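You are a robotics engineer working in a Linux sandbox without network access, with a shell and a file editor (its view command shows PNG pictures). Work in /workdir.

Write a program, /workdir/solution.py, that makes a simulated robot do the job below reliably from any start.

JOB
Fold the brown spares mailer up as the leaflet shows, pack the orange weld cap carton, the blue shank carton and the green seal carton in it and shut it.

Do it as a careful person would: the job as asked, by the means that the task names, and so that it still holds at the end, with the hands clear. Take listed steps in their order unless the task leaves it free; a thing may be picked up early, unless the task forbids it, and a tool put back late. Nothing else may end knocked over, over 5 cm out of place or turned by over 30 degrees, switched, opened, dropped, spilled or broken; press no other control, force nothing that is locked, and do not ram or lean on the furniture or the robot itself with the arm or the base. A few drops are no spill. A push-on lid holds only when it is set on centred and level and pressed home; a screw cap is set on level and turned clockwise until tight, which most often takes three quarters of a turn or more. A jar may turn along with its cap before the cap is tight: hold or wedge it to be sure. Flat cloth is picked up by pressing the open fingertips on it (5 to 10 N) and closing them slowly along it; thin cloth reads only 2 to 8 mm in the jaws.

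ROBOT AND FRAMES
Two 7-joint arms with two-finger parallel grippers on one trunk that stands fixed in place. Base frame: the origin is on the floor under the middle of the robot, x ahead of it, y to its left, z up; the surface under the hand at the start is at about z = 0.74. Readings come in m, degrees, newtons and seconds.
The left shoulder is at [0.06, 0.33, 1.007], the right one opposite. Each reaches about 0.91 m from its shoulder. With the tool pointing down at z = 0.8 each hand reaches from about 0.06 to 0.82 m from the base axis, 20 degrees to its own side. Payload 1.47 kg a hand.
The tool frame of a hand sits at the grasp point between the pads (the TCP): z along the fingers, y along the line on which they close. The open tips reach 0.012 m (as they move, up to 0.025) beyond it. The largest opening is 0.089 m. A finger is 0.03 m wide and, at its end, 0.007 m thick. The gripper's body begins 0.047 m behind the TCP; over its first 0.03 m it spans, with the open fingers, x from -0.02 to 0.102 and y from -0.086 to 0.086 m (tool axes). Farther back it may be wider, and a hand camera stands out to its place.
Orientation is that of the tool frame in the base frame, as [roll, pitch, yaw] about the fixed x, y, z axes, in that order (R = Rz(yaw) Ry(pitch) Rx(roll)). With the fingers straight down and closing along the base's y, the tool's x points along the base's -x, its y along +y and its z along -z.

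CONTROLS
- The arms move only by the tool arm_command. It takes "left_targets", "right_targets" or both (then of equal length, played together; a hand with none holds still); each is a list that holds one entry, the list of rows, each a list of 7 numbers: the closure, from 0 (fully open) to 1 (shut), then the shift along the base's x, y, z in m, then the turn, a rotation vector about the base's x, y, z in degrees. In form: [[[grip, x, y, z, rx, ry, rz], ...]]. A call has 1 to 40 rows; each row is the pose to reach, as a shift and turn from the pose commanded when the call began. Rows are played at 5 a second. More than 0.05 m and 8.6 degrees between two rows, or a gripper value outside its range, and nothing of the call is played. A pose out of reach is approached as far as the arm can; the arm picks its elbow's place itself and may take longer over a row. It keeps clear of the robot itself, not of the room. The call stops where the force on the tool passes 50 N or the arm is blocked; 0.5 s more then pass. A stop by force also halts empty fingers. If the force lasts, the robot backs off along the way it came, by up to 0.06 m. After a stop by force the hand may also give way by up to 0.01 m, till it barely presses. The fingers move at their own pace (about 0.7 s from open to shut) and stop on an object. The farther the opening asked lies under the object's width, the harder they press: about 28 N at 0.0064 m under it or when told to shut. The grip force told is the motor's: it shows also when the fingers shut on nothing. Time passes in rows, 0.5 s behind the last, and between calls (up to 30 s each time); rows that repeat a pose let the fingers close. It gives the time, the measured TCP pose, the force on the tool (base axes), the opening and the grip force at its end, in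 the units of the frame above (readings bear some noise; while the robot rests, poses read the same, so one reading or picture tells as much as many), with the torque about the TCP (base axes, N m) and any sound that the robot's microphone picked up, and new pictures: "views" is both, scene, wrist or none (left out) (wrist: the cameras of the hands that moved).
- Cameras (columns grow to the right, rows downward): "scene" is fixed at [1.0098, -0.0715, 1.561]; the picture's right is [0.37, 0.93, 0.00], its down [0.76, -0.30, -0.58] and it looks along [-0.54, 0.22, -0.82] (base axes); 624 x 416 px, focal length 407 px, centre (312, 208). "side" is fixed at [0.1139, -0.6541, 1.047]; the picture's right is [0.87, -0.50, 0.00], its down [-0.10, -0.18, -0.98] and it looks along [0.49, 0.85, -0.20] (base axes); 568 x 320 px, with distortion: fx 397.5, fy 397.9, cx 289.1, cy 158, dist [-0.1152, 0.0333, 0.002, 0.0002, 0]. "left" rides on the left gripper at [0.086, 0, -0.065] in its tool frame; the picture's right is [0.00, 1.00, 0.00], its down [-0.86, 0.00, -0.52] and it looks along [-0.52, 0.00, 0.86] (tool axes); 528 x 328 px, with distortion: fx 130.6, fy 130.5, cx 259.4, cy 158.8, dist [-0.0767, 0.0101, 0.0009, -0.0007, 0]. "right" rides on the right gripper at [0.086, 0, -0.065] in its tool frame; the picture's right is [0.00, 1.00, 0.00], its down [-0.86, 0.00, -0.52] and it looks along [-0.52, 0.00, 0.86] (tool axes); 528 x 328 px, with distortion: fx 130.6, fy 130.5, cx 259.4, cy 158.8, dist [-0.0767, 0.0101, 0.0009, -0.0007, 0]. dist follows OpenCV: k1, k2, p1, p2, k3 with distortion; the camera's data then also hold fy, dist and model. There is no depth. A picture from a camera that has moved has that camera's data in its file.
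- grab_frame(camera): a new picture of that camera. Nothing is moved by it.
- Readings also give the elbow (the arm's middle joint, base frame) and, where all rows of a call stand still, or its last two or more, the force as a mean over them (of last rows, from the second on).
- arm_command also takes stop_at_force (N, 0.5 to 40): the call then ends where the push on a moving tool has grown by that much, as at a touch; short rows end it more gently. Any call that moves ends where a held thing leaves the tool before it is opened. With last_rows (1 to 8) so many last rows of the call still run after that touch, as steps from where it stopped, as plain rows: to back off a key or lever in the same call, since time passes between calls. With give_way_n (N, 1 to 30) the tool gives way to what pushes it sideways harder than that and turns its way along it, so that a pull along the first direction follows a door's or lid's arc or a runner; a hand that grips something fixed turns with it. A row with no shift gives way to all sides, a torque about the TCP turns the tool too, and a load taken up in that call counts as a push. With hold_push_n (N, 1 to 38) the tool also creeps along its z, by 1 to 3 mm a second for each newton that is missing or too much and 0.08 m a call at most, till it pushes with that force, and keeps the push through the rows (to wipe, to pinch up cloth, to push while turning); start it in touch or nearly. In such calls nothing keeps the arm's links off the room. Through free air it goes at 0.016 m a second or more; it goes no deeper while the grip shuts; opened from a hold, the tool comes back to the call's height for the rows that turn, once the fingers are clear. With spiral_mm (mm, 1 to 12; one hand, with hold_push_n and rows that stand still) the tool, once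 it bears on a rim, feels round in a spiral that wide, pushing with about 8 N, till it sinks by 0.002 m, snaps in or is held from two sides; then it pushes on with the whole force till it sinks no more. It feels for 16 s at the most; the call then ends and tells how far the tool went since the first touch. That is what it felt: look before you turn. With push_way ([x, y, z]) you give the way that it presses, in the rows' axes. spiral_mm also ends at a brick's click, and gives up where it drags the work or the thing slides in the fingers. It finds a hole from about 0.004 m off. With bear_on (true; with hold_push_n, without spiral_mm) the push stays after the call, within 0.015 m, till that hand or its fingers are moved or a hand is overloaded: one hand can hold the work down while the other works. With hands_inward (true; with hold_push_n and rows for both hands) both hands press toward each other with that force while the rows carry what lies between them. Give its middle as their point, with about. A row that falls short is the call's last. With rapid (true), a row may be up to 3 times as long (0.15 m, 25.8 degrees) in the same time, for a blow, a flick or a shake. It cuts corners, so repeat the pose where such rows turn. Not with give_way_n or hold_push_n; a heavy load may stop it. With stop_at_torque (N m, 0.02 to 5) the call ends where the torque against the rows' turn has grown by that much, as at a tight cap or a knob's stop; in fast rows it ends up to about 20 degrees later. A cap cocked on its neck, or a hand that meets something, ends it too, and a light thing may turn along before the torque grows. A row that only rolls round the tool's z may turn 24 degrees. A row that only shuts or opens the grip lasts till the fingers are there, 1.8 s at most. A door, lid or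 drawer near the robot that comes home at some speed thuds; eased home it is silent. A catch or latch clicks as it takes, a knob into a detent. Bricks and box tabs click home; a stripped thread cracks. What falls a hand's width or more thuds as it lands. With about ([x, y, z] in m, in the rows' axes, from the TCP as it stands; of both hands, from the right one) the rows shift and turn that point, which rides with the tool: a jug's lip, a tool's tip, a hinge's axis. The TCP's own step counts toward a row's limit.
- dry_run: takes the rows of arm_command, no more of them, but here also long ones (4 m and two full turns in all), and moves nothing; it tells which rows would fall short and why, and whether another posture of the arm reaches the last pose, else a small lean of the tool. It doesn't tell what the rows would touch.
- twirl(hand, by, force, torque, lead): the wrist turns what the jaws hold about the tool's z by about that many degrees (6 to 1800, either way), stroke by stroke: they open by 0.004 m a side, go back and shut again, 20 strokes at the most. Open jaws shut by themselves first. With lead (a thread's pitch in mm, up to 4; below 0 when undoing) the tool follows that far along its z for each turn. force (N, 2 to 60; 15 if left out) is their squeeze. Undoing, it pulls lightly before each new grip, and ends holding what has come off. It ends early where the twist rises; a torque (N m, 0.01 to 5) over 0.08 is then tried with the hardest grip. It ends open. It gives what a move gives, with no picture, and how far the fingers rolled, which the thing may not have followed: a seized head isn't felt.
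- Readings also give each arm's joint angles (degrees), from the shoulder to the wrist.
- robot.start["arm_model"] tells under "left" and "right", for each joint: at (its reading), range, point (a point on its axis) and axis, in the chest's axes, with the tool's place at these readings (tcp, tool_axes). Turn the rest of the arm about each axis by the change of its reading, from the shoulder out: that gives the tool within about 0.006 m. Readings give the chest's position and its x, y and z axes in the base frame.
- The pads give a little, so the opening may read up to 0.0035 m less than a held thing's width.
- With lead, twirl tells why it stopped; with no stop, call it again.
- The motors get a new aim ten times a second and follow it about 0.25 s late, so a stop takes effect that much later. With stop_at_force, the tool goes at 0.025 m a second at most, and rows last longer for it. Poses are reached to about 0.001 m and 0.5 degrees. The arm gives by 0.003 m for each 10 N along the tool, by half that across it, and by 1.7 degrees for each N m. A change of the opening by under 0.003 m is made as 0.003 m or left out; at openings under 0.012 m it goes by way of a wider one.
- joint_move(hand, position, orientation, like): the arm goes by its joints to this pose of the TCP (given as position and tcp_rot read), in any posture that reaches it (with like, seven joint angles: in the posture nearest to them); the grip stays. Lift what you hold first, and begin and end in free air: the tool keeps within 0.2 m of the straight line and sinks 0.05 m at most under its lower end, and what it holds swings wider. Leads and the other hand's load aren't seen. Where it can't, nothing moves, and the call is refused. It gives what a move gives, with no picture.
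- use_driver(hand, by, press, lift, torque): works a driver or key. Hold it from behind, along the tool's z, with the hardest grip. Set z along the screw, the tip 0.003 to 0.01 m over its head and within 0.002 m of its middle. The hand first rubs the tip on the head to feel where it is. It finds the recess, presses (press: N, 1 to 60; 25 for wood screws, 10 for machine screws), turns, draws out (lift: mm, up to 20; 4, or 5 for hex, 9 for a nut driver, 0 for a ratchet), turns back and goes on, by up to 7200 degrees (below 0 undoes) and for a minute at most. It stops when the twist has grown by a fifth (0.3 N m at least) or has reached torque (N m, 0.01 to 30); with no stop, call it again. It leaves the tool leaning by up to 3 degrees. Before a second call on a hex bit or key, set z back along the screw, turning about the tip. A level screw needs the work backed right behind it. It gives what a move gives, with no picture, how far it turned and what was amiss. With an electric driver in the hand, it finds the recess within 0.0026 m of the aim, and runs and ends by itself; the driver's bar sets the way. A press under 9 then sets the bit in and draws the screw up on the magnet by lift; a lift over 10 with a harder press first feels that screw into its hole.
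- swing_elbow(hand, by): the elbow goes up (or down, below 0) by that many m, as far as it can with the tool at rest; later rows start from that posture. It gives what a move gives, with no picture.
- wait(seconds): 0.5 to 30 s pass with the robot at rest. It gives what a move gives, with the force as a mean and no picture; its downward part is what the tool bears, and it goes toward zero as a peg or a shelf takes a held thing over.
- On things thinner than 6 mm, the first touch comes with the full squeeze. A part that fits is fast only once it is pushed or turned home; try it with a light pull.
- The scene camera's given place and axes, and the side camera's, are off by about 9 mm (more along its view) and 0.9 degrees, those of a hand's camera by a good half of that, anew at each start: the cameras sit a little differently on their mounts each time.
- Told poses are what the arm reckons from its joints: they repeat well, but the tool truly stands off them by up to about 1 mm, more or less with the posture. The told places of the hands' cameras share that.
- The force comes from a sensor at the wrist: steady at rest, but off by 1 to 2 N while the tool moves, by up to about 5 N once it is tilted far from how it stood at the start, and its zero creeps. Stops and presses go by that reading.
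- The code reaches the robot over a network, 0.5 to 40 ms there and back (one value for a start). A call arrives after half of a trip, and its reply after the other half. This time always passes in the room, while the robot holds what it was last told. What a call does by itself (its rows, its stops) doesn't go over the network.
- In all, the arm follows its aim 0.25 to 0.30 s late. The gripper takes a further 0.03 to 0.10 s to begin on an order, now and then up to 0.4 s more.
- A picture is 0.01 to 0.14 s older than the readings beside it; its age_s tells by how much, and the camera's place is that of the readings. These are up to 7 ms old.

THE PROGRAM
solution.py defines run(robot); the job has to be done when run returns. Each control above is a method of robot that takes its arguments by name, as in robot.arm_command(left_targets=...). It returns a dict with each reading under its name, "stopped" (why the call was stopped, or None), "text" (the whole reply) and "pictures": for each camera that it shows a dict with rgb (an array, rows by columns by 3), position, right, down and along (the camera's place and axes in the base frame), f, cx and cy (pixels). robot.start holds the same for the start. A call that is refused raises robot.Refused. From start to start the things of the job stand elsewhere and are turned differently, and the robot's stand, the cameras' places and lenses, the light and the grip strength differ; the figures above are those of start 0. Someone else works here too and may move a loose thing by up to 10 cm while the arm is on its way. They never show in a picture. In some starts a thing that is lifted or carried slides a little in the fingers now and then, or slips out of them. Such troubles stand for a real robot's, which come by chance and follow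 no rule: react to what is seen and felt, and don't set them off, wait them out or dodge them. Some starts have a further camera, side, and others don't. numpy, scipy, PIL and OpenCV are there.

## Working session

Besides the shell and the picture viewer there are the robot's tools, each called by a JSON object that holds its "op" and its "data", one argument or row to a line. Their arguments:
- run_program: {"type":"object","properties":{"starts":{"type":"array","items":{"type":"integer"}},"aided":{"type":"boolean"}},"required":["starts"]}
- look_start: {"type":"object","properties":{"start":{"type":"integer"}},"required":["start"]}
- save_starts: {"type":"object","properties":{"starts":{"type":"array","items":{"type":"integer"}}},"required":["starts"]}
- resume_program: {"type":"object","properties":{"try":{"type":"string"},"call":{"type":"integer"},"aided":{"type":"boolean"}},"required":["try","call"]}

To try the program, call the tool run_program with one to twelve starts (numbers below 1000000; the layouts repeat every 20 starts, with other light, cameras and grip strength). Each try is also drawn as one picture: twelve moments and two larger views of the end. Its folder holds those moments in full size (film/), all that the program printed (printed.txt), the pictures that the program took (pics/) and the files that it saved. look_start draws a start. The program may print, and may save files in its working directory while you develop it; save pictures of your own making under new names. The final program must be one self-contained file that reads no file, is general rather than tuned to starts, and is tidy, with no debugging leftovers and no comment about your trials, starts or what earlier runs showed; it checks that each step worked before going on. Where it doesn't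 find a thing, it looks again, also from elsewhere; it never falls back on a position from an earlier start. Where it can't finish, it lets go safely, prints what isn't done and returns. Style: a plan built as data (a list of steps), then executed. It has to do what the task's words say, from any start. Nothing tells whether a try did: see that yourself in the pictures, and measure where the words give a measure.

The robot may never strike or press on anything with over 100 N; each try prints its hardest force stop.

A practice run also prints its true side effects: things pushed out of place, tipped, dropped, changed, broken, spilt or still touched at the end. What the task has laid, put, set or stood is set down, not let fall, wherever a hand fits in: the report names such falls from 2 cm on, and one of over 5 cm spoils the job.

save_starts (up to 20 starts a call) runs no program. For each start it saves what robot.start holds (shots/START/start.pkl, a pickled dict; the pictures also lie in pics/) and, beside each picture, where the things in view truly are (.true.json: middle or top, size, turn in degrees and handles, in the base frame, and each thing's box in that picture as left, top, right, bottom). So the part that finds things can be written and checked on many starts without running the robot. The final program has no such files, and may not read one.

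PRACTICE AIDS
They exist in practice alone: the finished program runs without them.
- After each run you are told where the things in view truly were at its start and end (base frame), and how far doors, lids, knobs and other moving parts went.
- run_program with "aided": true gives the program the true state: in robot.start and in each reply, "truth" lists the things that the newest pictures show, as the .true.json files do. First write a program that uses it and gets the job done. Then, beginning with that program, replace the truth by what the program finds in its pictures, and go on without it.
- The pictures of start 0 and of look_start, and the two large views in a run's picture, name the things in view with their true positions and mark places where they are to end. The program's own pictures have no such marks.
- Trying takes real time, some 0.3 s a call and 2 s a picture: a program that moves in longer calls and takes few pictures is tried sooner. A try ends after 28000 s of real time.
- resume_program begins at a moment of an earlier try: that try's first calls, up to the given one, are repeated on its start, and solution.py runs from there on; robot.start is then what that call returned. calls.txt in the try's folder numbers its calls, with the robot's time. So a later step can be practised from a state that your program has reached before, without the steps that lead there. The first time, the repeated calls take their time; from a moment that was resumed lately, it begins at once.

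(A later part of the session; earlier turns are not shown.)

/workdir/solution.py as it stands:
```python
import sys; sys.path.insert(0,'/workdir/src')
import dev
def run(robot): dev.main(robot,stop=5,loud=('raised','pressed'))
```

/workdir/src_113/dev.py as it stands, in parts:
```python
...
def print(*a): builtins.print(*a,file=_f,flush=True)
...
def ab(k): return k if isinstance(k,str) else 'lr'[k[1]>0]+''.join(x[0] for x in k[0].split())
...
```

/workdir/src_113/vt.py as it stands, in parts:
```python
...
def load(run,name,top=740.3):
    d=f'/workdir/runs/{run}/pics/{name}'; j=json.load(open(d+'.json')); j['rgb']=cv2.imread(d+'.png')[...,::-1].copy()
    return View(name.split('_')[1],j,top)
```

{"op": "run_program", "data": {
  "starts": [68,108,128,148,55,47],
  "aided": true
}}

```text
start 68: the program ran to its end; ended at 288 s after 151 calls; force stops 0; side effects: none; picture: runs/114_start68/film.png
truly, at the start (base frame, m): brown spares mailer middle [0.339, 0.031, 0.741], turned -106.0 degrees; orange weld cap carton middle [0.26, 0.4, 0.753], turned 61.0 degrees; brown spares mailer inside top [0.343, 0.03, 0.743], turned -106.0 degrees; blue shank carton middle [0.33, -0.254, 0.753], turned 153.0 degrees; green seal carton middle [0.405, 0.382, 0.75], turned 154.0 degrees; brown spares mailer tuck flap middle [0.561, -0.034, 0.741], turned to -0.0 degrees (shut 90.0, open 0.0); brown spares mailer lid middle [0.49, -0.013, 0.741], turned to -0.0 degrees (shut 90.0, open 0.0); leaflet middle [0.736, 0.063, 0.873], turned -94.0 degrees; brown spares mailer left lid wing middle [0.519, 0.083, 0.741], turned to 0.0 degrees (shut 90.0, open 0.0); brown spares mailer right lid wing middle [0.463, -0.11, 0.741], turned to 0.0 degrees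 (shut 90.0, open 0.0); brown spares mailer back wall middle [0.415, 0.009, 0.741], turned to -0.0 degrees (shut 90.0, open 0.0); brown spares mailer left back ear middle [0.446, 0.118, 0.741], turned to 0.0 degrees (shut 90.0, open 0.0); brown spares mailer right back ear middle [0.382, -0.1, 0.741], turned to 0.0 degrees (shut 90.0, open 0.0); red hose coupler middle [0.38, 0.61, 0.748], turned 0.0 degrees; brown spares mailer left outer wall middle [0.372, 0.145, 0.741], turned to -0.0 degrees (shut 90.0, open 0.0); blue hose coupler middle [0.31, 0.61, 0.748], turned 0.0 degrees
truly, at the end (base frame, m): brown spares mailer middle [0.289, 0.022, 0.741], turned -88.0 degrees; orange weld cap carton middle [0.26, 0.4, 0.753], turned 61.0 degrees; brown spares mailer inside top [0.293, 0.022, 0.743], turned -88.0 degrees; blue shank carton middle [0.33, -0.28, 0.753], turned 180.0 degrees; green seal carton middle [0.405, 0.382, 0.75], turned 154.0 degrees; brown spares mailer right inner wall middle [0.297, -0.154, 0.742], turned to 0.0 degrees (shut 90.0, open 0.0); brown spares mailer left inner wall middle [0.282, 0.198, 0.742], turned to 0.0 degrees (shut 90.0, open 0.0); brown spares mailer right wall top middle [0.296, -0.126, 0.742], turned to 0.0 degrees (shut 90.0, open 0.0); brown spares mailer left wall top middle [0.283, 0.169, 0.742], turned to 0.0 degrees (shut 90.0, open 0.0); brown spares mailer right front ear middle [0.232, -0.093, 0.765], turned to -18.6 degrees (shut 90.0, open 0.0); brown spares mailer right outer wall middle [0.294, -0.097, 0.742], turned to 0.0 degrees (shut 90.0, open 0.0); brown spares mailer left outer wall middle [0.284, 0.14, 0.742], turned to 0.2 degrees (shut 90.0, open 0.0); brown spares mailer left back ear middle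 [0.358, 0.138, 0.756], turned to 0.3 degrees (shut 90.0, open 0.0); brown spares mailer left front ear middle [0.222, 0.131, 0.765], turned to -18.6 degrees (shut 90.0, open 0.0); brown spares mailer right back ear middle [0.368, -0.089, 0.755], turned to 0.0 degrees (shut 90.0, open 0.0); brown spares mailer left lid wing middle [0.424, 0.128, 0.802], turned to 0.2 degrees (shut 90.0, open 0.0)
truly, parts that move: brown spares mailer tuck flap turns from 90 (shut) to 0 (open) degrees: -0 at the start, -0 to -0 on the way, -0 at the end; brown spares mailer lid turns from 90 (shut) to 0 (open) degrees: -0 at the start, -0 to 0.5 on the way, 0.4 at the end; brown spares mailer left lid wing turns from 90 (shut) to 0 (open) degrees: 0 at the start, 0 to 0.2 on the way, 0.2 at the end; brown spares mailer right lid wing turns from 90 (shut) to 0 (open) degrees: 0 at the start, 0 to 0 on the way, 0 at the end; brown spares mailer back wall turns from 90 (shut) to 0 (open) degrees: -0 at the start, -0 to 85.8 on the way, 35.1 at the end; brown spares mailer left back ear turns from 90 (shut) to 0 (open) degrees: 0 at the start, 0 to 0.3 on the way, 0.3 at the end; brown spares mailer right back ear turns from 90 (shut) to 0 (open) degrees: 0 at the start, 0 to 0 on the way, 0 at the end; brown spares mailer left outer wall turns from 90 (shut) to 0 (open) degrees: -0 at the start, -0 to 1.5 on the way, 0.2 at the end

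start 108: the program ran to its end; ended at 239 s after 122 calls; force stops 0; side effects: none; picture: runs/114_start108/film.png
truly, at the start (base frame, m): brown spares mailer middle [0.339, 0.031, 0.741], turned -106.0 degrees; orange weld cap carton middle [0.26, 0.4, 0.753], turned 61.0 degrees; brown spares mailer inside top [0.343, 0.03, 0.743], turned -106.0 degrees; blue shank carton middle [0.33, -0.254, 0.753], turned 153.0 degrees; green seal carton middle [0.405, 0.382, 0.75], turned 154.0 degrees; red hose coupler middle [0.38, 0.61, 0.748], turned 0.0 degrees; brown spares mailer right back ear middle [0.382, -0.1, 0.741], turned to 0.0 degrees (shut 90.0, open 0.0); brown spares mailer right outer wall middle [0.306, -0.083, 0.741], turned to -0.0 degrees (shut 90.0, open 0.0); brown spares mailer right lid wing middle [0.463, -0.11, 0.741], turned to 0.0 degrees (shut 90.0, open 0.0); brown spares mailer back wall middle [0.415, 0.009, 0.741], turned to -0.0 degrees (shut 90.0, open 0.0); brown spares mailer right wall top middle [0.297, -0.111, 0.741], turned to 0.0 degrees (shut 90.0, open 0.0); brown spares mailer right inner wall middle [0.289, -0.138, 0.741], turned to 0.0 degrees (shut 90.0, open 0.0); brown spares mailer lid middle [0.49, -0.013, 0.741], turned to -0.0 degrees (shut 90.0, open 0.0); blue hose coupler middle [0.31, 0.61, 0.748], turned 0.0 degrees; brown spares mailer right front ear middle [0.232, -0.056, 0.741], turned to -0.0 degrees (shut 90.0, open 0.0); brown spares mailer left inner wall middle [0.388, 0.2, 0.741], turned to 0.0 degrees (shut 90.0, open 0.0)
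truly, at the end (base frame, m): brown spares mailer middle [0.29, 0.021, 0.742], turned -88.0 degrees; orange weld cap carton middle [0.26, 0.4, 0.753], turned 61.0 degrees; brown spares mailer inside top [0.294, 0.021, 0.743], turned -88.0 degrees; blue shank carton middle [0.331, -0.28, 0.753], turned -180.0 degrees; green seal carton middle [0.405, 0.382, 0.75], turned 154.0 degrees; brown spares mailer right inner wall middle [0.297, -0.155, 0.742], turned to 0.0 degrees (shut 90.0, open 0.0); brown spares mailer left inner wall middle [0.283, 0.197, 0.742], turned to 0.0 degrees (shut 90.0, open 0.0); brown spares mailer right wall top middle [0.296, -0.127, 0.742], turned to 0.0 degrees (shut 90.0, open 0.0); brown spares mailer left wall top middle [0.284, 0.169, 0.742], turned to 0.0 degrees (shut 90.0, open 0.0); brown spares mailer right outer wall middle [0.295, -0.098, 0.742], turned to 0.1 degrees (shut 90.0, open 0.0); brown spares mailer left outer wall middle [0.285, 0.14, 0.742], turned to 0.2 degrees (shut 90.0, open 0.0); brown spares mailer right front ear middle [0.23, -0.093, 0.765], turned to -24.9 degrees (shut 90.0, open 0.0); brown spares mailer left back ear middle [0.359, 0.137, 0.756], turned to 0.3 degrees (shut 90.0, open 0.0); brown spares mailer left front ear middle [0.221, 0.129, 0.765], turned to -24.9 degrees (shut 90.0, open 0.0); brown spares mailer right back ear middle [0.368, -0.089, 0.755], turned to 0.0 degrees (shut 90.0, open 0.0); brown spares mailer left lid wing middle [0.425, 0.127, 0.802], turned to 0.2 degrees (shut 90.0, open 0.0)
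truly, parts that move: brown spares mailer right back ear turns from 90 (shut) to 0 (open) degrees: 0 at the start, 0 to 0 on the way, 0 at the end; brown spares mailer right outer wall turns from 90 (shut) to 0 (open) degrees: -0 at the start, -0 to 1.3 on the way, 0.1 at the end; brown spares mailer right lid wing turns from 90 (shut) to 0 (open) degrees: 0 at the start, 0 to 0 on the way, 0 at the end; brown spares mailer back wall turns from 90 (shut) to 0 (open) degrees: -0 at the start, -0 to 85.5 on the way, 35.1 at the end; brown spares mailer right wall top turns from 90 (shut) to 0 (open) degrees: 0 at the start, 0 to 0 on the way, 0 at the end; brown spares mailer right inner wall turns from 90 (shut) to 0 (open) degrees: 0 at the start, 0 to 0 on the way, 0 at the end; brown spares mailer lid turns from 90 (shut) to 0 (open) degrees: -0 at the start, -0 to 0.5 on the way, 0.4 at the end; brown spares mailer right front ear turns from 90 (shut) to 0 (open) degrees: -0 at the start, -51.3 to 0.1 on the way, -24.9 at the end

start 128: the program ran to its end; ended at 243 s after 122 calls; force stops 0; side effects: none; picture: runs/114_start128/film.png
truly, at the start (base frame, m): brown spares mailer middle [0.339, 0.031, 0.741], turned -106.0 degrees; orange weld cap carton middle [0.26, 0.4, 0.753], turned 61.0 degrees; brown spares mailer inside top [0.343, 0.03, 0.743], turned -106.0 degrees; blue shank carton middle [0.33, -0.254, 0.753], turned 153.0 degrees; green seal carton middle [0.405, 0.382, 0.75], turned 154.0 degrees; brown spares mailer lid middle [0.49, -0.013, 0.741], turned to -0.0 degrees (shut 90.0, open 0.0); brown spares mailer back wall middle [0.415, 0.009, 0.741], turned to -0.0 degrees (shut 90.0, open 0.0); brown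 spares mailer right lid wing middle [0.463, -0.11, 0.741], turned to 0.0 degrees (shut 90.0, open 0.0); brown spares mailer tuck flap middle [0.561, -0.034, 0.741], turned to -0.0 degrees (shut 90.0, open 0.0); brown spares mailer right back ear middle [0.382, -0.1, 0.741], turned to 0.0 degrees (shut 90.0, open 0.0); brown spares mailer left lid wing middle [0.519, 0.083, 0.741], turned to 0.0 degrees (shut 90.0, open 0.0); brown spares mailer left back ear middle [0.446, 0.118, 0.741], turned to 0.0 degrees (shut 90.0, open 0.0); brown spares mailer right outer wall middle [0.306, -0.083, 0.741], turned to -0.0 degrees (shut 90.0, open 0.0); brown spares mailer right wall top middle [0.297, -0.111, 0.741], turned to 0.0 degrees (shut 90.0, open 0.0); brown spares mailer left outer wall middle [0.372, 0.145, 0.741], turned to -0.0 degrees (shut 90.0, open 0.0); brown spares mailer right inner wall middle [0.29, -0.138, 0.741], turned to 0.0 degrees (shut 90.0, open 0.0)
truly, at the end (base frame, m): brown spares mailer middle [0.29, 0.021, 0.742], turned -87.0 degrees; orange weld cap carton middle [0.26, 0.4, 0.753], turned 61.0 degrees; brown spares mailer inside top [0.294, 0.021, 0.743], turned -87.0 degrees; blue shank carton middle [0.333, -0.28, 0.753], turned 180.0 degrees; green seal carton middle [0.405, 0.382, 0.75], turned 154.0 degrees; brown spares mailer right inner wall middle [0.299, -0.155, 0.742], turned to 0.0 degrees (shut 90.0, open 0.0); brown spares mailer left inner wall middle [0.28, 0.197, 0.742], turned to -0.0 degrees (shut 90.0, open 0.0); brown spares mailer right wall top middle [0.298, -0.126, 0.742], turned to 0.0 degrees (shut 90.0, open 0.0); brown spares mailer left wall top middle [0.282, 0.169, 0.742], turned to 0.0 degrees (shut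 90.0, open 0.0); brown spares mailer right front ear middle [0.233, -0.094, 0.765], turned to -21.0 degrees (shut 90.0, open 0.0); brown spares mailer right outer wall middle [0.296, -0.098, 0.742], turned to 0.0 degrees (shut 90.0, open 0.0); brown spares mailer left back ear middle [0.357, 0.138, 0.756], turned to 0.4 degrees (shut 90.0, open 0.0); brown spares mailer left outer wall middle [0.284, 0.14, 0.742], turned to 0.2 degrees (shut 90.0, open 0.0); brown spares mailer left front ear middle [0.221, 0.129, 0.765], turned to -21.0 degrees (shut 90.0, open 0.0); brown spares mailer right back ear middle [0.369, -0.088, 0.756], turned to 0.0 degrees (shut 90.0, open 0.0); brown spares mailer left lid wing middle [0.422, 0.129, 0.805], turned to 0.2 degrees (shut 90.0, open 0.0)
truly, parts that move: brown spares mailer lid turns from 90 (shut) to 0 (open) degrees: -0 at the start, -0 to 0.5 on the way, 0.4 at the end; brown spares mailer back wall turns from 90 (shut) to 0 (open) degrees: -0 at the start, -0 to 85.8 on the way, 37.1 at the end; brown spares mailer right lid wing turns from 90 (shut) to 0 (open) degrees: 0 at the start, 0 to 0 on the way, 0 at the end; brown spares mailer tuck flap turns from 90 (shut) to 0 (open) degrees: -0 at the start, -0 to -0 on the way, -0 at the end; brown spares mailer right back ear turns from 90 (shut) to 0 (open) degrees: 0 at the start, 0 to 0 on the way, 0 at the end; brown spares mailer left lid wing turns from 90 (shut) to 0 (open) degrees: 0 at the start, 0 to 0.2 on the way, 0.2 at the end; brown spares mailer left back ear turns from 90 (shut) to 0 (open) degrees: 0 at the start, 0 to 0.4 on the way, 0.4 at the end; brown spares mailer right outer wall turns from 90 (shut) to 0 (open) degrees: -0 at the start, -0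 to 1.4 on the way, 0 at the end

start 148: the program ran to its end; ended at 243 s after 126 calls; force stops 0; side effects: none; picture: runs/114_start148/film.png
truly, at the start (base frame, m): brown spares mailer middle [0.339, 0.031, 0.741], turned -106.0 degrees; orange weld cap carton middle [0.26, 0.4, 0.753], turned 61.0 degrees; brown spares mailer inside top [0.343, 0.03, 0.743], turned -106.0 degrees; blue shank carton middle [0.33, -0.254, 0.753], turned 153.0 degrees; green seal carton middle [0.405, 0.382, 0.75], turned 154.0 degrees; brown spares mailer lid middle [0.49, -0.013, 0.741], turned to -0.0 degrees (shut 90.0, open 0.0); brown spares mailer right lid wing middle [0.463, -0.11, 0.741], turned to 0.0 degrees (shut 90.0, open 0.0); brown spares mailer back wall middle [0.415, 0.009, 0.741], turned to -0.0 degrees (shut 90.0, open 0.0); brown spares mailer right back ear middle [0.382, -0.1, 0.741], turned to 0.0 degrees (shut 90.0, open 0.0); brown spares mailer tuck flap middle [0.561, -0.034, 0.741], turned to -0.0 degrees (shut 90.0, open 0.0); brown spares mailer left lid wing middle [0.519, 0.083, 0.741], turned to 0.0 degrees (shut 90.0, open 0.0); brown spares mailer right outer wall middle [0.306, -0.083, 0.741], turned to -0.0 degrees (shut 90.0, open 0.0); brown spares mailer left inner wall middle [0.388, 0.2, 0.741], turned to 0.0 degrees (shut 90.0, open 0.0); brown spares mailer left back ear middle [0.446, 0.118, 0.741], turned to 0.0 degrees (shut 90.0, open 0.0); brown spares mailer right wall top middle [0.297, -0.111, 0.741], turned to 0.0 degrees (shut 90.0, open 0.0); brown spares mailer left wall top middle [0.38, 0.173, 0.741], turned to 0.0 degrees (shut 90.0, open 0.0)
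truly, at the end (base frame, m): brown spares mailer middle [0.291, 0.021, 0.741], turned -87.0 degrees; orange weld cap carton middle [0.26, 0.4, 0.753], turned 61.0 degrees; brown spares mailer inside top [0.295, 0.021, 0.743], turned -87.0 degrees; blue shank carton middle [0.333, -0.28, 0.753], turned -180.0 degrees; green seal carton middle [0.405, 0.382, 0.75], turned 154.0 degrees; brown spares mailer right inner wall middle [0.3, -0.155, 0.742], turned to 0.0 degrees (shut 90.0, open 0.0); brown spares mailer left inner wall middle [0.281, 0.197, 0.742], turned to 0.0 degrees (shut 90.0, open 0.0); brown spares mailer right wall top middle [0.298, -0.127, 0.742], turned to 0.0 degrees (shut 90.0, open 0.0); brown spares mailer left wall top middle [0.283, 0.168, 0.742], turned to 0.0 degrees (shut 90.0, open 0.0); brown spares mailer right front ear middle [0.233, -0.094, 0.765], turned to -21.1 degrees (shut 90.0, open 0.0); brown spares mailer right outer wall middle [0.297, -0.098, 0.742], turned to 0.1 degrees (shut 90.0, open 0.0); brown spares mailer left back ear middle [0.358, 0.138, 0.756], turned to 0.4 degrees (shut 90.0, open 0.0); brown spares mailer left outer wall middle [0.284, 0.139, 0.742], turned to 0.2 degrees (shut 90.0, open 0.0); brown spares mailer left front ear middle [0.221, 0.129, 0.765], turned to -21.1 degrees (shut 90.0, open 0.0); brown spares mailer right back ear middle [0.37, -0.089, 0.756], turned to 0.0 degrees (shut 90.0, open 0.0); brown spares mailer left lid wing middle [0.422, 0.128, 0.805], turned to 0.2 degrees (shut 90.0, open 0.0)
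truly, parts that move: brown spares mailer lid turns from 90 (shut) to 0 (open) degrees: -0 at the start, -0 to 0.5 on the way, 0.4 at the end; brown spares mailer right lid wing turns from 90 (shut) to 0 (open) degrees: 0 at the start, 0 to 0.1 on the way, 0.1 at the end; brown spares mailer back wall turns from 90 (shut) to 0 (open) degrees: -0 at the start, -0 to 85.6 on the way, 37 at the end; brown spares mailer right back ear turns from 90 (shut) to 0 (open) degrees: 0 at the start, 0 to 0 on the way, 0 at the end; brown spares mailer tuck flap turns from 90 (shut) to 0 (open) degrees: -0 at the start, -0 to -0 on the way, -0 at the end; brown spares mailer left lid wing turns from 90 (shut) to 0 (open) degrees: 0 at the start, 0 to 0.2 on the way, 0.2 at the end; brown spares mailer right outer wall turns from 90 (shut) to 0 (open) degrees: -0 at the start, -0 to 1.1 on the way, 0.1 at the end; brown spares mailer left inner wall turns from 90 (shut) to 0 (open) degrees: 0 at the start, 0 to 0 on the way, 0 at the end

start 55: the program ran to its end; ended at 306 s after 162 calls; force stops 0; side effects: none; picture: runs/114_start55/film.png
truly, at the start (base frame, m): brown spares mailer middle [0.504, -0.005, 0.741], turned 51.0 degrees; orange weld cap carton middle [0.624, 0.266, 0.753], turned -37.0 degrees; brown spares mailer inside top [0.501, -0.002, 0.743], turned 51.0 degrees; blue shank carton middle [0.322, -0.275, 0.753], turned 62.0 degrees; green seal carton middle [0.448, 0.277, 0.75], turned -6.0 degrees; brown spares mailer right lid wing middle [0.443, 0.173, 0.741], turned to 0.0 degrees (shut 90.0, open 0.0); brown spares mailer right back ear middle [0.514, 0.133, 0.741], turned to 0.0 degrees (shut 90.0, open 0.0);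 brown spares mailer left wall top middle [0.412, -0.12, 0.741], turned to 0.0 degrees (shut 90.0, open 0.0); brown spares mailer left outer wall middle [0.43, -0.098, 0.741], turned to -0.0 degrees (shut 90.0, open 0.0); brown spares mailer left inner wall middle [0.394, -0.142, 0.741], turned to 0.0 degrees (shut 90.0, open 0.0); brown spares mailer left front ear middle [0.494, -0.142, 0.741], turned to -0.0 degrees (shut 90.0, open 0.0); brown spares mailer left back ear middle [0.372, -0.044, 0.741], turned to 0.0 degrees (shut 90.0, open 0.0); brown spares mailer lid middle [0.381, 0.094, 0.741], turned to -0.0 degrees (shut 90.0, open 0.0); brown spares mailer tuck flap middle [0.324, 0.14, 0.741], turned to -0.0 degrees (shut 90.0, open 0.0); brown spares mailer right inner wall middle [0.615, 0.133, 0.741], turned to 0.0 degrees (shut 90.0, open 0.0); brown spares mailer right wall top middle [0.597, 0.11, 0.741], turned to 0.0 degrees (shut 90.0, open 0.0)
truly, at the end (base frame, m): brown spares mailer middle [0.319, 0.022, 0.741], turned -89.0 degrees; orange weld cap carton middle [0.504, 0.441, 0.753], turned 180.0 degrees; brown spares mailer inside top [0.323, 0.022, 0.743], turned -89.0 degrees; blue shank carton middle [0.331, -0.28, 0.753], turned 0.0 degrees; green seal carton middle [0.455, 0.34, 0.75], turned 0.0 degrees; brown spares mailer left inner wall middle [0.317, 0.198, 0.742], turned to 0.2 degrees (shut 90.0, open 0.0); brown spares mailer right inner wall middle [0.321, -0.154, 0.742], turned to 0.0 degrees (shut 90.0, open 0.0); brown spares mailer left wall top middle [0.317, 0.17, 0.742], turned to -0.2 degrees (shut 90.0, open 0.0); brown spares mailer right wall top middle [0.32, -0.126, 0.742], turned to 0.0 degrees (shut 90.0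, open 0.0); brown spares mailer right front ear middle [0.258, -0.091, 0.765], turned to -16.0 degrees (shut 90.0, open 0.0); brown spares mailer left front ear middle [0.256, 0.134, 0.765], turned to -16.0 degrees (shut 90.0, open 0.0); brown spares mailer right outer wall middle [0.32, -0.097, 0.742], turned to 0.0 degrees (shut 90.0, open 0.0); brown spares mailer left outer wall middle [0.317, 0.141, 0.742], turned to 0.2 degrees (shut 90.0, open 0.0); brown spares mailer left back ear middle [0.391, 0.136, 0.756], turned to 1.2 degrees (shut 90.0, open 0.0); brown spares mailer right back ear middle [0.394, -0.091, 0.756], turned to 0.0 degrees (shut 90.0, open 0.0); brown spares mailer left lid wing middle [0.456, 0.124, 0.803], turned to 0.2 degrees (shut 90.0, open 0.0)
truly, parts that move: brown spares mailer right lid wing turns from 90 (shut) to 0 (open) degrees: 0 at the start, 0 to 0 on the way, 0 at the end; brown spares mailer right back ear turns from 90 (shut) to 0 (open) degrees: 0 at the start, 0 to 0 on the way, 0 at the end; brown spares mailer left wall top turns from 90 (shut) to 0 (open) degrees: 0 at the start, -0.2 to 0 on the way, -0.2 at the end; brown spares mailer left outer wall turns from 90 (shut) to 0 (open) degrees: -0 at the start, -0 to 1 on the way, 0.2 at the end; brown spares mailer left inner wall turns from 90 (shut) to 0 (open) degrees: 0 at the start, 0 to 0.2 on the way, 0.2 at the end; brown spares mailer left front ear turns from 90 (shut) to 0 (open) degrees: -0 at the start, -36 to -0 on the way, -16 at the end; brown spares mailer left back ear turns from 90 (shut) to 0 (open) degrees: 0 at the start, 0 to 1.3 on the way, 1.2 at the end; brown spares mailer lid turns from 90 (shut) to 0 (open) degrees: -0 at the start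, -0 to 0.6 on the way, 0.5 at the end

start 47: the program ran to its end; ended at 224 s after 109 calls; force stops 0; side effects: none; picture: runs/114_start47/film.png
truly, at the start (base frame, m): brown spares mailer middle [0.42, -0.09, 0.741], turned -15.0 degrees; orange weld cap carton middle [0.441, 0.254, 0.753], turned -138.0 degrees; brown spares mailer inside top [0.421, -0.086, 0.743], turned -15.0 degrees; blue shank carton middle [0.303, -0.371, 0.753], turned -129.0 degrees; green seal carton middle [0.298, 0.343, 0.75], turned 10.0 degrees; brown spares mailer front wall middle [0.399, -0.166, 0.741], turned to 0.0 degrees (shut 90.0, open 0.0); brown spares mailer right front ear middle [0.508, -0.195, 0.741], turned to -0.0 degrees (shut 90.0, open 0.0); brown spares mailer right outer wall middle [0.534, -0.121, 0.741], turned to -0.0 degrees (shut 90.0, open 0.0); brown spares mailer tuck flap middle [0.482, 0.134, 0.741], turned to -0.0 degrees (shut 90.0, open 0.0); brown spares mailer right wall top middle [0.562, -0.129, 0.741], turned to 0.0 degrees (shut 90.0, open 0.0); brown spares mailer lid middle [0.462, 0.062, 0.741], turned to -0.0 degrees (shut 90.0, open 0.0); brown spares mailer left front ear middle [0.29, -0.135, 0.741], turned to -0.0 degrees (shut 90.0, open 0.0); brown spares mailer back wall middle [0.441, -0.013, 0.741], turned to -0.0 degrees (shut 90.0, open 0.0); brown spares mailer left lid wing middle [0.365, 0.09, 0.741], turned to 0.0 degrees (shut 90.0, open 0.0); brown spares mailer right inner wall middle [0.589, -0.137, 0.741], turned to 0.0 degrees (shut 90.0, open 0.0); brown spares mailer right back ear middle [0.55, -0.044, 0.741], turned to 0.0 degrees (shut 90.0, open 0.0)
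truly, at the end (base frame, m): brown spares mailer middle [0.325, 0.023, 0.742], turned -89.0 degrees; orange weld cap carton middle [0.432, 0.34, 0.753], turned 180.0 degrees; brown spares mailer inside top [0.329, 0.023, 0.743], turned -89.0 degrees; blue shank carton middle [0.303, -0.371, 0.753], turned -129.0 degrees; green seal carton middle [0.298, 0.343, 0.75], turned 10.0 degrees; brown spares mailer left inner wall middle [0.321, 0.199, 0.742], turned to -0.0 degrees (shut 90.0, open 0.0); brown spares mailer right inner wall middle [0.33, -0.153, 0.742], turned to -0.0 degrees (shut 90.0, open 0.0); brown spares mailer left wall top middle [0.321, 0.171, 0.742], turned to 0.0 degrees (shut 90.0, open 0.0); brown spares mailer right wall top middle [0.329, -0.125, 0.742], turned to 0.0 degrees (shut 90.0, open 0.0); brown spares mailer right front ear middle [0.267, -0.091, 0.765], turned to -13.6 degrees (shut 90.0, open 0.0); brown spares mailer left front ear middle [0.261, 0.134, 0.765], turned to -13.6 degrees (shut 90.0, open 0.0); brown spares mailer left outer wall middle [0.322, 0.142, 0.742], turned to 0.2 degrees (shut 90.0, open 0.0); brown spares mailer right outer wall middle [0.328, -0.096, 0.742], turned to 0.1 degrees (shut 90.0, open 0.0); brown spares mailer left back ear middle [0.396, 0.138, 0.756], turned to 0.5 degrees (shut 90.0, open 0.0); brown spares mailer right back ear middle [0.402, -0.089, 0.756], turned to 0.0 degrees (shut 90.0, open 0.0); brown spares mailer left lid wing middle [0.461, 0.127, 0.803], turned to 0.2 degrees (shut 90.0, open 0.0)
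truly, parts that move: brown spares mailer front wall turns from 90 (shut) to 0 (open) degrees: 0 at the start, 0 to 147.6 on the way, 86.2 at the end; brown spares mailer right front ear turns from 90 (shut) to 0 (open) degrees: -0 at the start, -31.1 to -0 on the way, -13.6 at the end; brown spares mailer right outer wall turns from 90 (shut) to 0 (open) degrees: -0 at the start, -0 to 0.6 on the way, 0.1 at the end; brown spares mailer tuck flap turns from 90 (shut) to 0 (open) degrees: -0 at the start, -0 to -0 on the way, -0 at the end; brown spares mailer right wall top turns from 90 (shut) to 0 (open) degrees: 0 at the start, 0 to 0 on the way, 0 at the end; brown spares mailer lid turns from 90 (shut) to 0 (open) degrees: -0 at the start, -0 to 0.6 on the way, 0.5 at the end; brown spares mailer left front ear turns from 90 (shut) to 0 (open) degrees: -0 at the start, -31.1 to -0 on the way, -13.6 at the end; brown spares mailer back wall turns from 90 (shut) to 0 (open) degrees: -0 at the start, -0 to 86 on the way, 35.8 at the end
```

```bash
cd /workdir; for d in runs/114*; do echo "## $d"; sed -n '/^==3/,$p' $d/log.txt | sed 's/  */ /g' | cut -c1-220; done; sed -n 1,22p runs/114_start68/log.txt | cut -c1-150
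```

```text
## runs/114_start108
==3 crease_fro @78
[81] q=0.77 [-21 292 1] front=3
[89] q=0.89 [-21 285 0] front=10
[99] raised d[0.2 4.5 2.3] t0 front=92 back=35 | l e[2.7 4.7 9.6] F[-2.7 2.9 19.3] w89.7/0.7 r e[-0.4 -1.2 1.8] F[ 2.9 -4.4 4.3] w30.4/0.2 q3=-59
[105] q=0.83 [-20 289 2] front=44 rq3=-48
==4 stand_fron @105
[116] pressed d[-0.9 0.7 0.4] t0 rfe=-51 front=153 back=35 lfe=-51 | l e[2.7 3.1 9.6] F[-2.4 0.2 21.2] w89.2/1.7 r e[-0.3 -1.1 3.4] F[ 6.2 -5.4 13. ] q3=-91
[122] q=0.90 [-20 290 2] front=90 rq3=-50
== stop 5 @122
## runs/114_start128
==3 crease_fro @78
[81] q=0.78 [-21 291 1] front=4
[89] q=0.77 [-22 286 0] front=3
[99] raised d[2.3 5.8 3. ] t0 front=90 back=37 | l e[ 2.7 5. 10.2] F[-2.8 2.9 21.4] w89.7/2.0 r e[-0.6 -0.8 0.7] F[-0.4 -4.9 1.1] w30.8/1.8
[105] q=0.79 [-21 290 2] front=42
==4 stand_fron @105
[116] pressed d[1.2 1.3 0.6] t0 rfe=-46 front=151 back=37 lfe=-46 | l e[ 2.5 2.7 10.7] F[-3. -1. 24.] w89.2/0.4 r e[-0.4 -1.4 4.6] F[ 6. -7.4 12.8]
[122] q=0.89 [-21 290 3] front=88
== stop 5 @122
## runs/114_start148
==3 crease_fro @82
[85] q=0.76 [-21 291 1] front=4
[93] q=0.72 [-22 286 0] front=6
[103] raised d[1.5 5.1 2.2] t0 front=90 back=37 | l e[2.5 5.2 9.7] F[-3. 3. 20.4] w89.5/1.0 r e[-0.4 -0.8 0.9] F[ 0.2 -4.9 1.3] w31.1/0.9
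[109] q=0.77 [-21 290 2] front=41
==4 stand_fron @109
[120] pressed d[0.7 1.2 0.9] t0 rfe=-46 front=151 back=37 lfe=-46 | l e[2.6 3.4 9.9] F[-2.8 -0.7 21.6] w89.2/0.6 r e[-0.2 -1.2 4. ] F[ 5.9 -7.8 13. ]
[126] q=0.87 [-21 291 3] front=88
== stop 5 @126
## runs/114_start47
==3 crease_fro @73
[76] q=0.75 [-23 323 0] front=2
[86] raised d[0.1 1.4 0.7] t0 back=36 front=97 | l e[ 3.1 2.9 10.6] F[-2. -1.9 21.1] w89.1/0.2 r e[ 0.3 -1.9 0.9] F[ 1.5 -4.2 0.7] w30.7/1.7
[92] q=0.77 [-23 324 1] front=46
==4 stand_fron @92
[103] pressed d[0.6 2.3 1.1] t0 rfe=-31 front=148 back=36 lfe=-31 | l e[ 2.9 2.8 10.5] F[-2.3 -1.6 20.8] w89.1/0.4 r e[ 0.2 -2.1 5.7] F[ 6.3 -7.4 15.1]
[109] q=0.83 [-22 325 1] front=86
== stop 5 @109
## runs/114_start55
==3 crease_fro @126
[129] q=0.81 [-22 318 0] front=0
[139] raised d[0.3 1.1 0.4] t0 front=97 back=36 | l e[2.9 2.5 9.8] F[-1.9 -1.1 21.3] w89.3/0.5 r e[-0.4 -2.1 0.4] F[-0.5 -5. -0.8] w31.0/1.7
[145] q=0.79 [-22 318 0] front=44
==4 stand_fron @145
[156] pressed d[0.3 1.7 0.9] t0 rfe=-36 front=149 back=36 lfe=-36 | l e[2.6 2.9 9.8] F[-3.2 -0.8 20.9] w89.3/1.2 r e[-0.6 -2. 5.4] F[ 4. -8.4 13.7]
[162] q=0.90 [-22 318 1] front=86
== stop 5 @162
## runs/114_start68
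==3 crease_fro @107
[110] q=0.80 [-21 288 1] front=8
[118] q=0.84 [-22 284 0] front=10
[128] raised d[0.6 4.9 2.1] t0 front=90 back=35 | l e[ 2.8 4.7 10.1] F[-2.9 1.9 20.6] w89.2/1.8 r e[-1.3 -2. 1.2] F[ 0.6 -3.4 1.4] w30.9/1.7
[134] q=0.79 [-21 288 2] front=45
==4 stand_fron @134
[145] pressed d[-0.3 2. 1.4] t0 rfe=-42 front=150 back=35 lfe=-42 | l e[3. 3.5 9.7] F[-3.3 -0.3 21.9] w89.2/0.6 r e[-0.2 -1.4 4.5] F[ 5.9 -7.3 13.7]
[151] q=0.87 [-21 289 2] front=88
== stop 5 @151
==0 survey @0
 top 740.7
==1 calibrate @11
 edge 186.0 429
[23] q=0.00 [-31 339 -16]  
[23] blue [254 330  64]  
[23] green [-379  404   63]  err[ 3.1 -1.1 -1.4]
[23] orange [-398  259  149]  
==2 crease_bac @23
[26] q=0.97 [-30 338 -16]  back=0/-0
[44] q=0.96 [-31 338 -16]  back=0/-0
[52] q=0.92 [-19 296   2]  back=0
[60] q=0.84 [-20 284   0]  back=0
[68] q=0.87 [-20 285   0]  back=0
  ! 76 right hand out of reach, approached as far as the arm can: row 15 (row 15: the arm would meet the robot's body; short by 0.003 m and 0.0 degree
[86] q=0.82 [-21 284   0]  back=-0
[89] q=0.84 [-21 284   0]  back=-1
[107] q=0.81 [-21 288   1]  back=35
==3 crease_fro @107
[110] q=0.80 [-21 288   1]  front=8
[118] q=0.84 [-22 284   0]  front=10
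[128] raised d[0.6 4.9 2.1] t0 front=90 back=35 | l e[ 2.8  4.7 10.1] F[-2.9  1.9 20.6] w89.2/1.8 r e[-1.3 -2.   1.2] F[ 0.6 -3.4  1.4] w30.9/1.7
```

```bash
cd /workdir/src; python3 - <<'E'
import pickle,glob
import dev
for d in sorted(glob.glob('../runs/082*')+glob.glob('../runs/110*')+glob.glob('../runs/114*')):
    h=pickle.load(open(d+'/hist.pkl','rb'))
    k=4 if '114' not in d else 99
    k=k if k in h else max(h)
    A=h[k][2]['sight'].angles
    print(d,k,{dev.ab(c):round(a) for c,a in A.items() if 'front' in str(c)})
E
cd ..; sed -n 22,40p runs/114_start68/log.txt | head -0; grep -n "76 right" runs/114_start68/log.txt | cut -c1-400; sed -n 70,90p runs/114_start68/calls.txt
```

```text
../runs/082_start1 4 {'front': 87, 'rfe': -12, 'lfe': -13}
../runs/082_start10 4 {'front': 88, 'rfe': -20, 'lfe': -18}
../runs/082_start12 4 {'front': 89, 'rfe': -28, 'lfe': -26}
../runs/082_start14 4 {'front': 88, 'rfe': -21, 'lfe': -21}
../runs/082_start6 4 {'front': 87, 'rfe': -19, 'lfe': -18}
../runs/082_start9 4 {'front': 88, 'rfe': -22, 'lfe': -21}
../runs/110_start108 4 {'front': 71, 'rfe': 1, 'lfe': 0}
../runs/110_start128 4 {'front': 84, 'rfe': -8, 'lfe': -9}
../runs/110_start148 4 {'front': 86, 'rfe': -12, 'lfe': -12}
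../runs/110_start68 3 {'front': 7, 'rfe': -1, 'lfe': -3}
../runs/110_start88 4 {'front': 84, 'rfe': -7, 'lfe': -7}
../runs/114_start108 5 {'front': 90, 'rfe': -24, 'lfe': -24}
../runs/114_start128 5 {'front': 88, 'rfe': -20, 'lfe': -20}
../runs/114_start148 5 {'front': 88, 'rfe': -21, 'lfe': -21}
../runs/114_start47 5 {'front': 86, 'rfe': -13, 'lfe': -14}
../runs/114_start55 5 {'front': 86, 'rfe': -15, 'lfe': -16}
../runs/114_start68 5 {'front': 88, 'rfe': -18, 'lfe': -17}
15:  ! 76 right hand out of reach, approached as far as the arm can: row 15 (row 15: the arm would meet the robot's body; short by 0.003 m and 0.0 degrees)
70 113.7 s arm_command
71 114.7 s arm_command
72 116.2 s arm_command
73 117.5 s arm_command
74 118.7 s arm_command
75 119.8 s arm_command
76 123.3 s arm_command
77 126.5 s arm_command
78 130.6 s arm_command
79 133.1 s arm_command
80 134.8 s arm_command
81 136.0 s arm_command
82 140.7 s arm_command
83 147.4 s arm_command
84 149.0 s arm_command
85 149.0 s grab_frame
86 149.0 s grab_frame
87 151.0 s arm_command
88 151.0 s grab_frame
89 151.1 s grab_frame
90 157.8 s arm_command
```

```bash
cd /workdir; ./B; cp -r src src_115; cp solution.py sol_115.py; python3 -m pyflakes solution.py 2>&1 | head; grep -n "#" solution.py | head; grep -n "note(\|looked(\|spotted(" solution.py
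```

```text
1393 lines, longest 120
python3.13: No module named pyflakes
```

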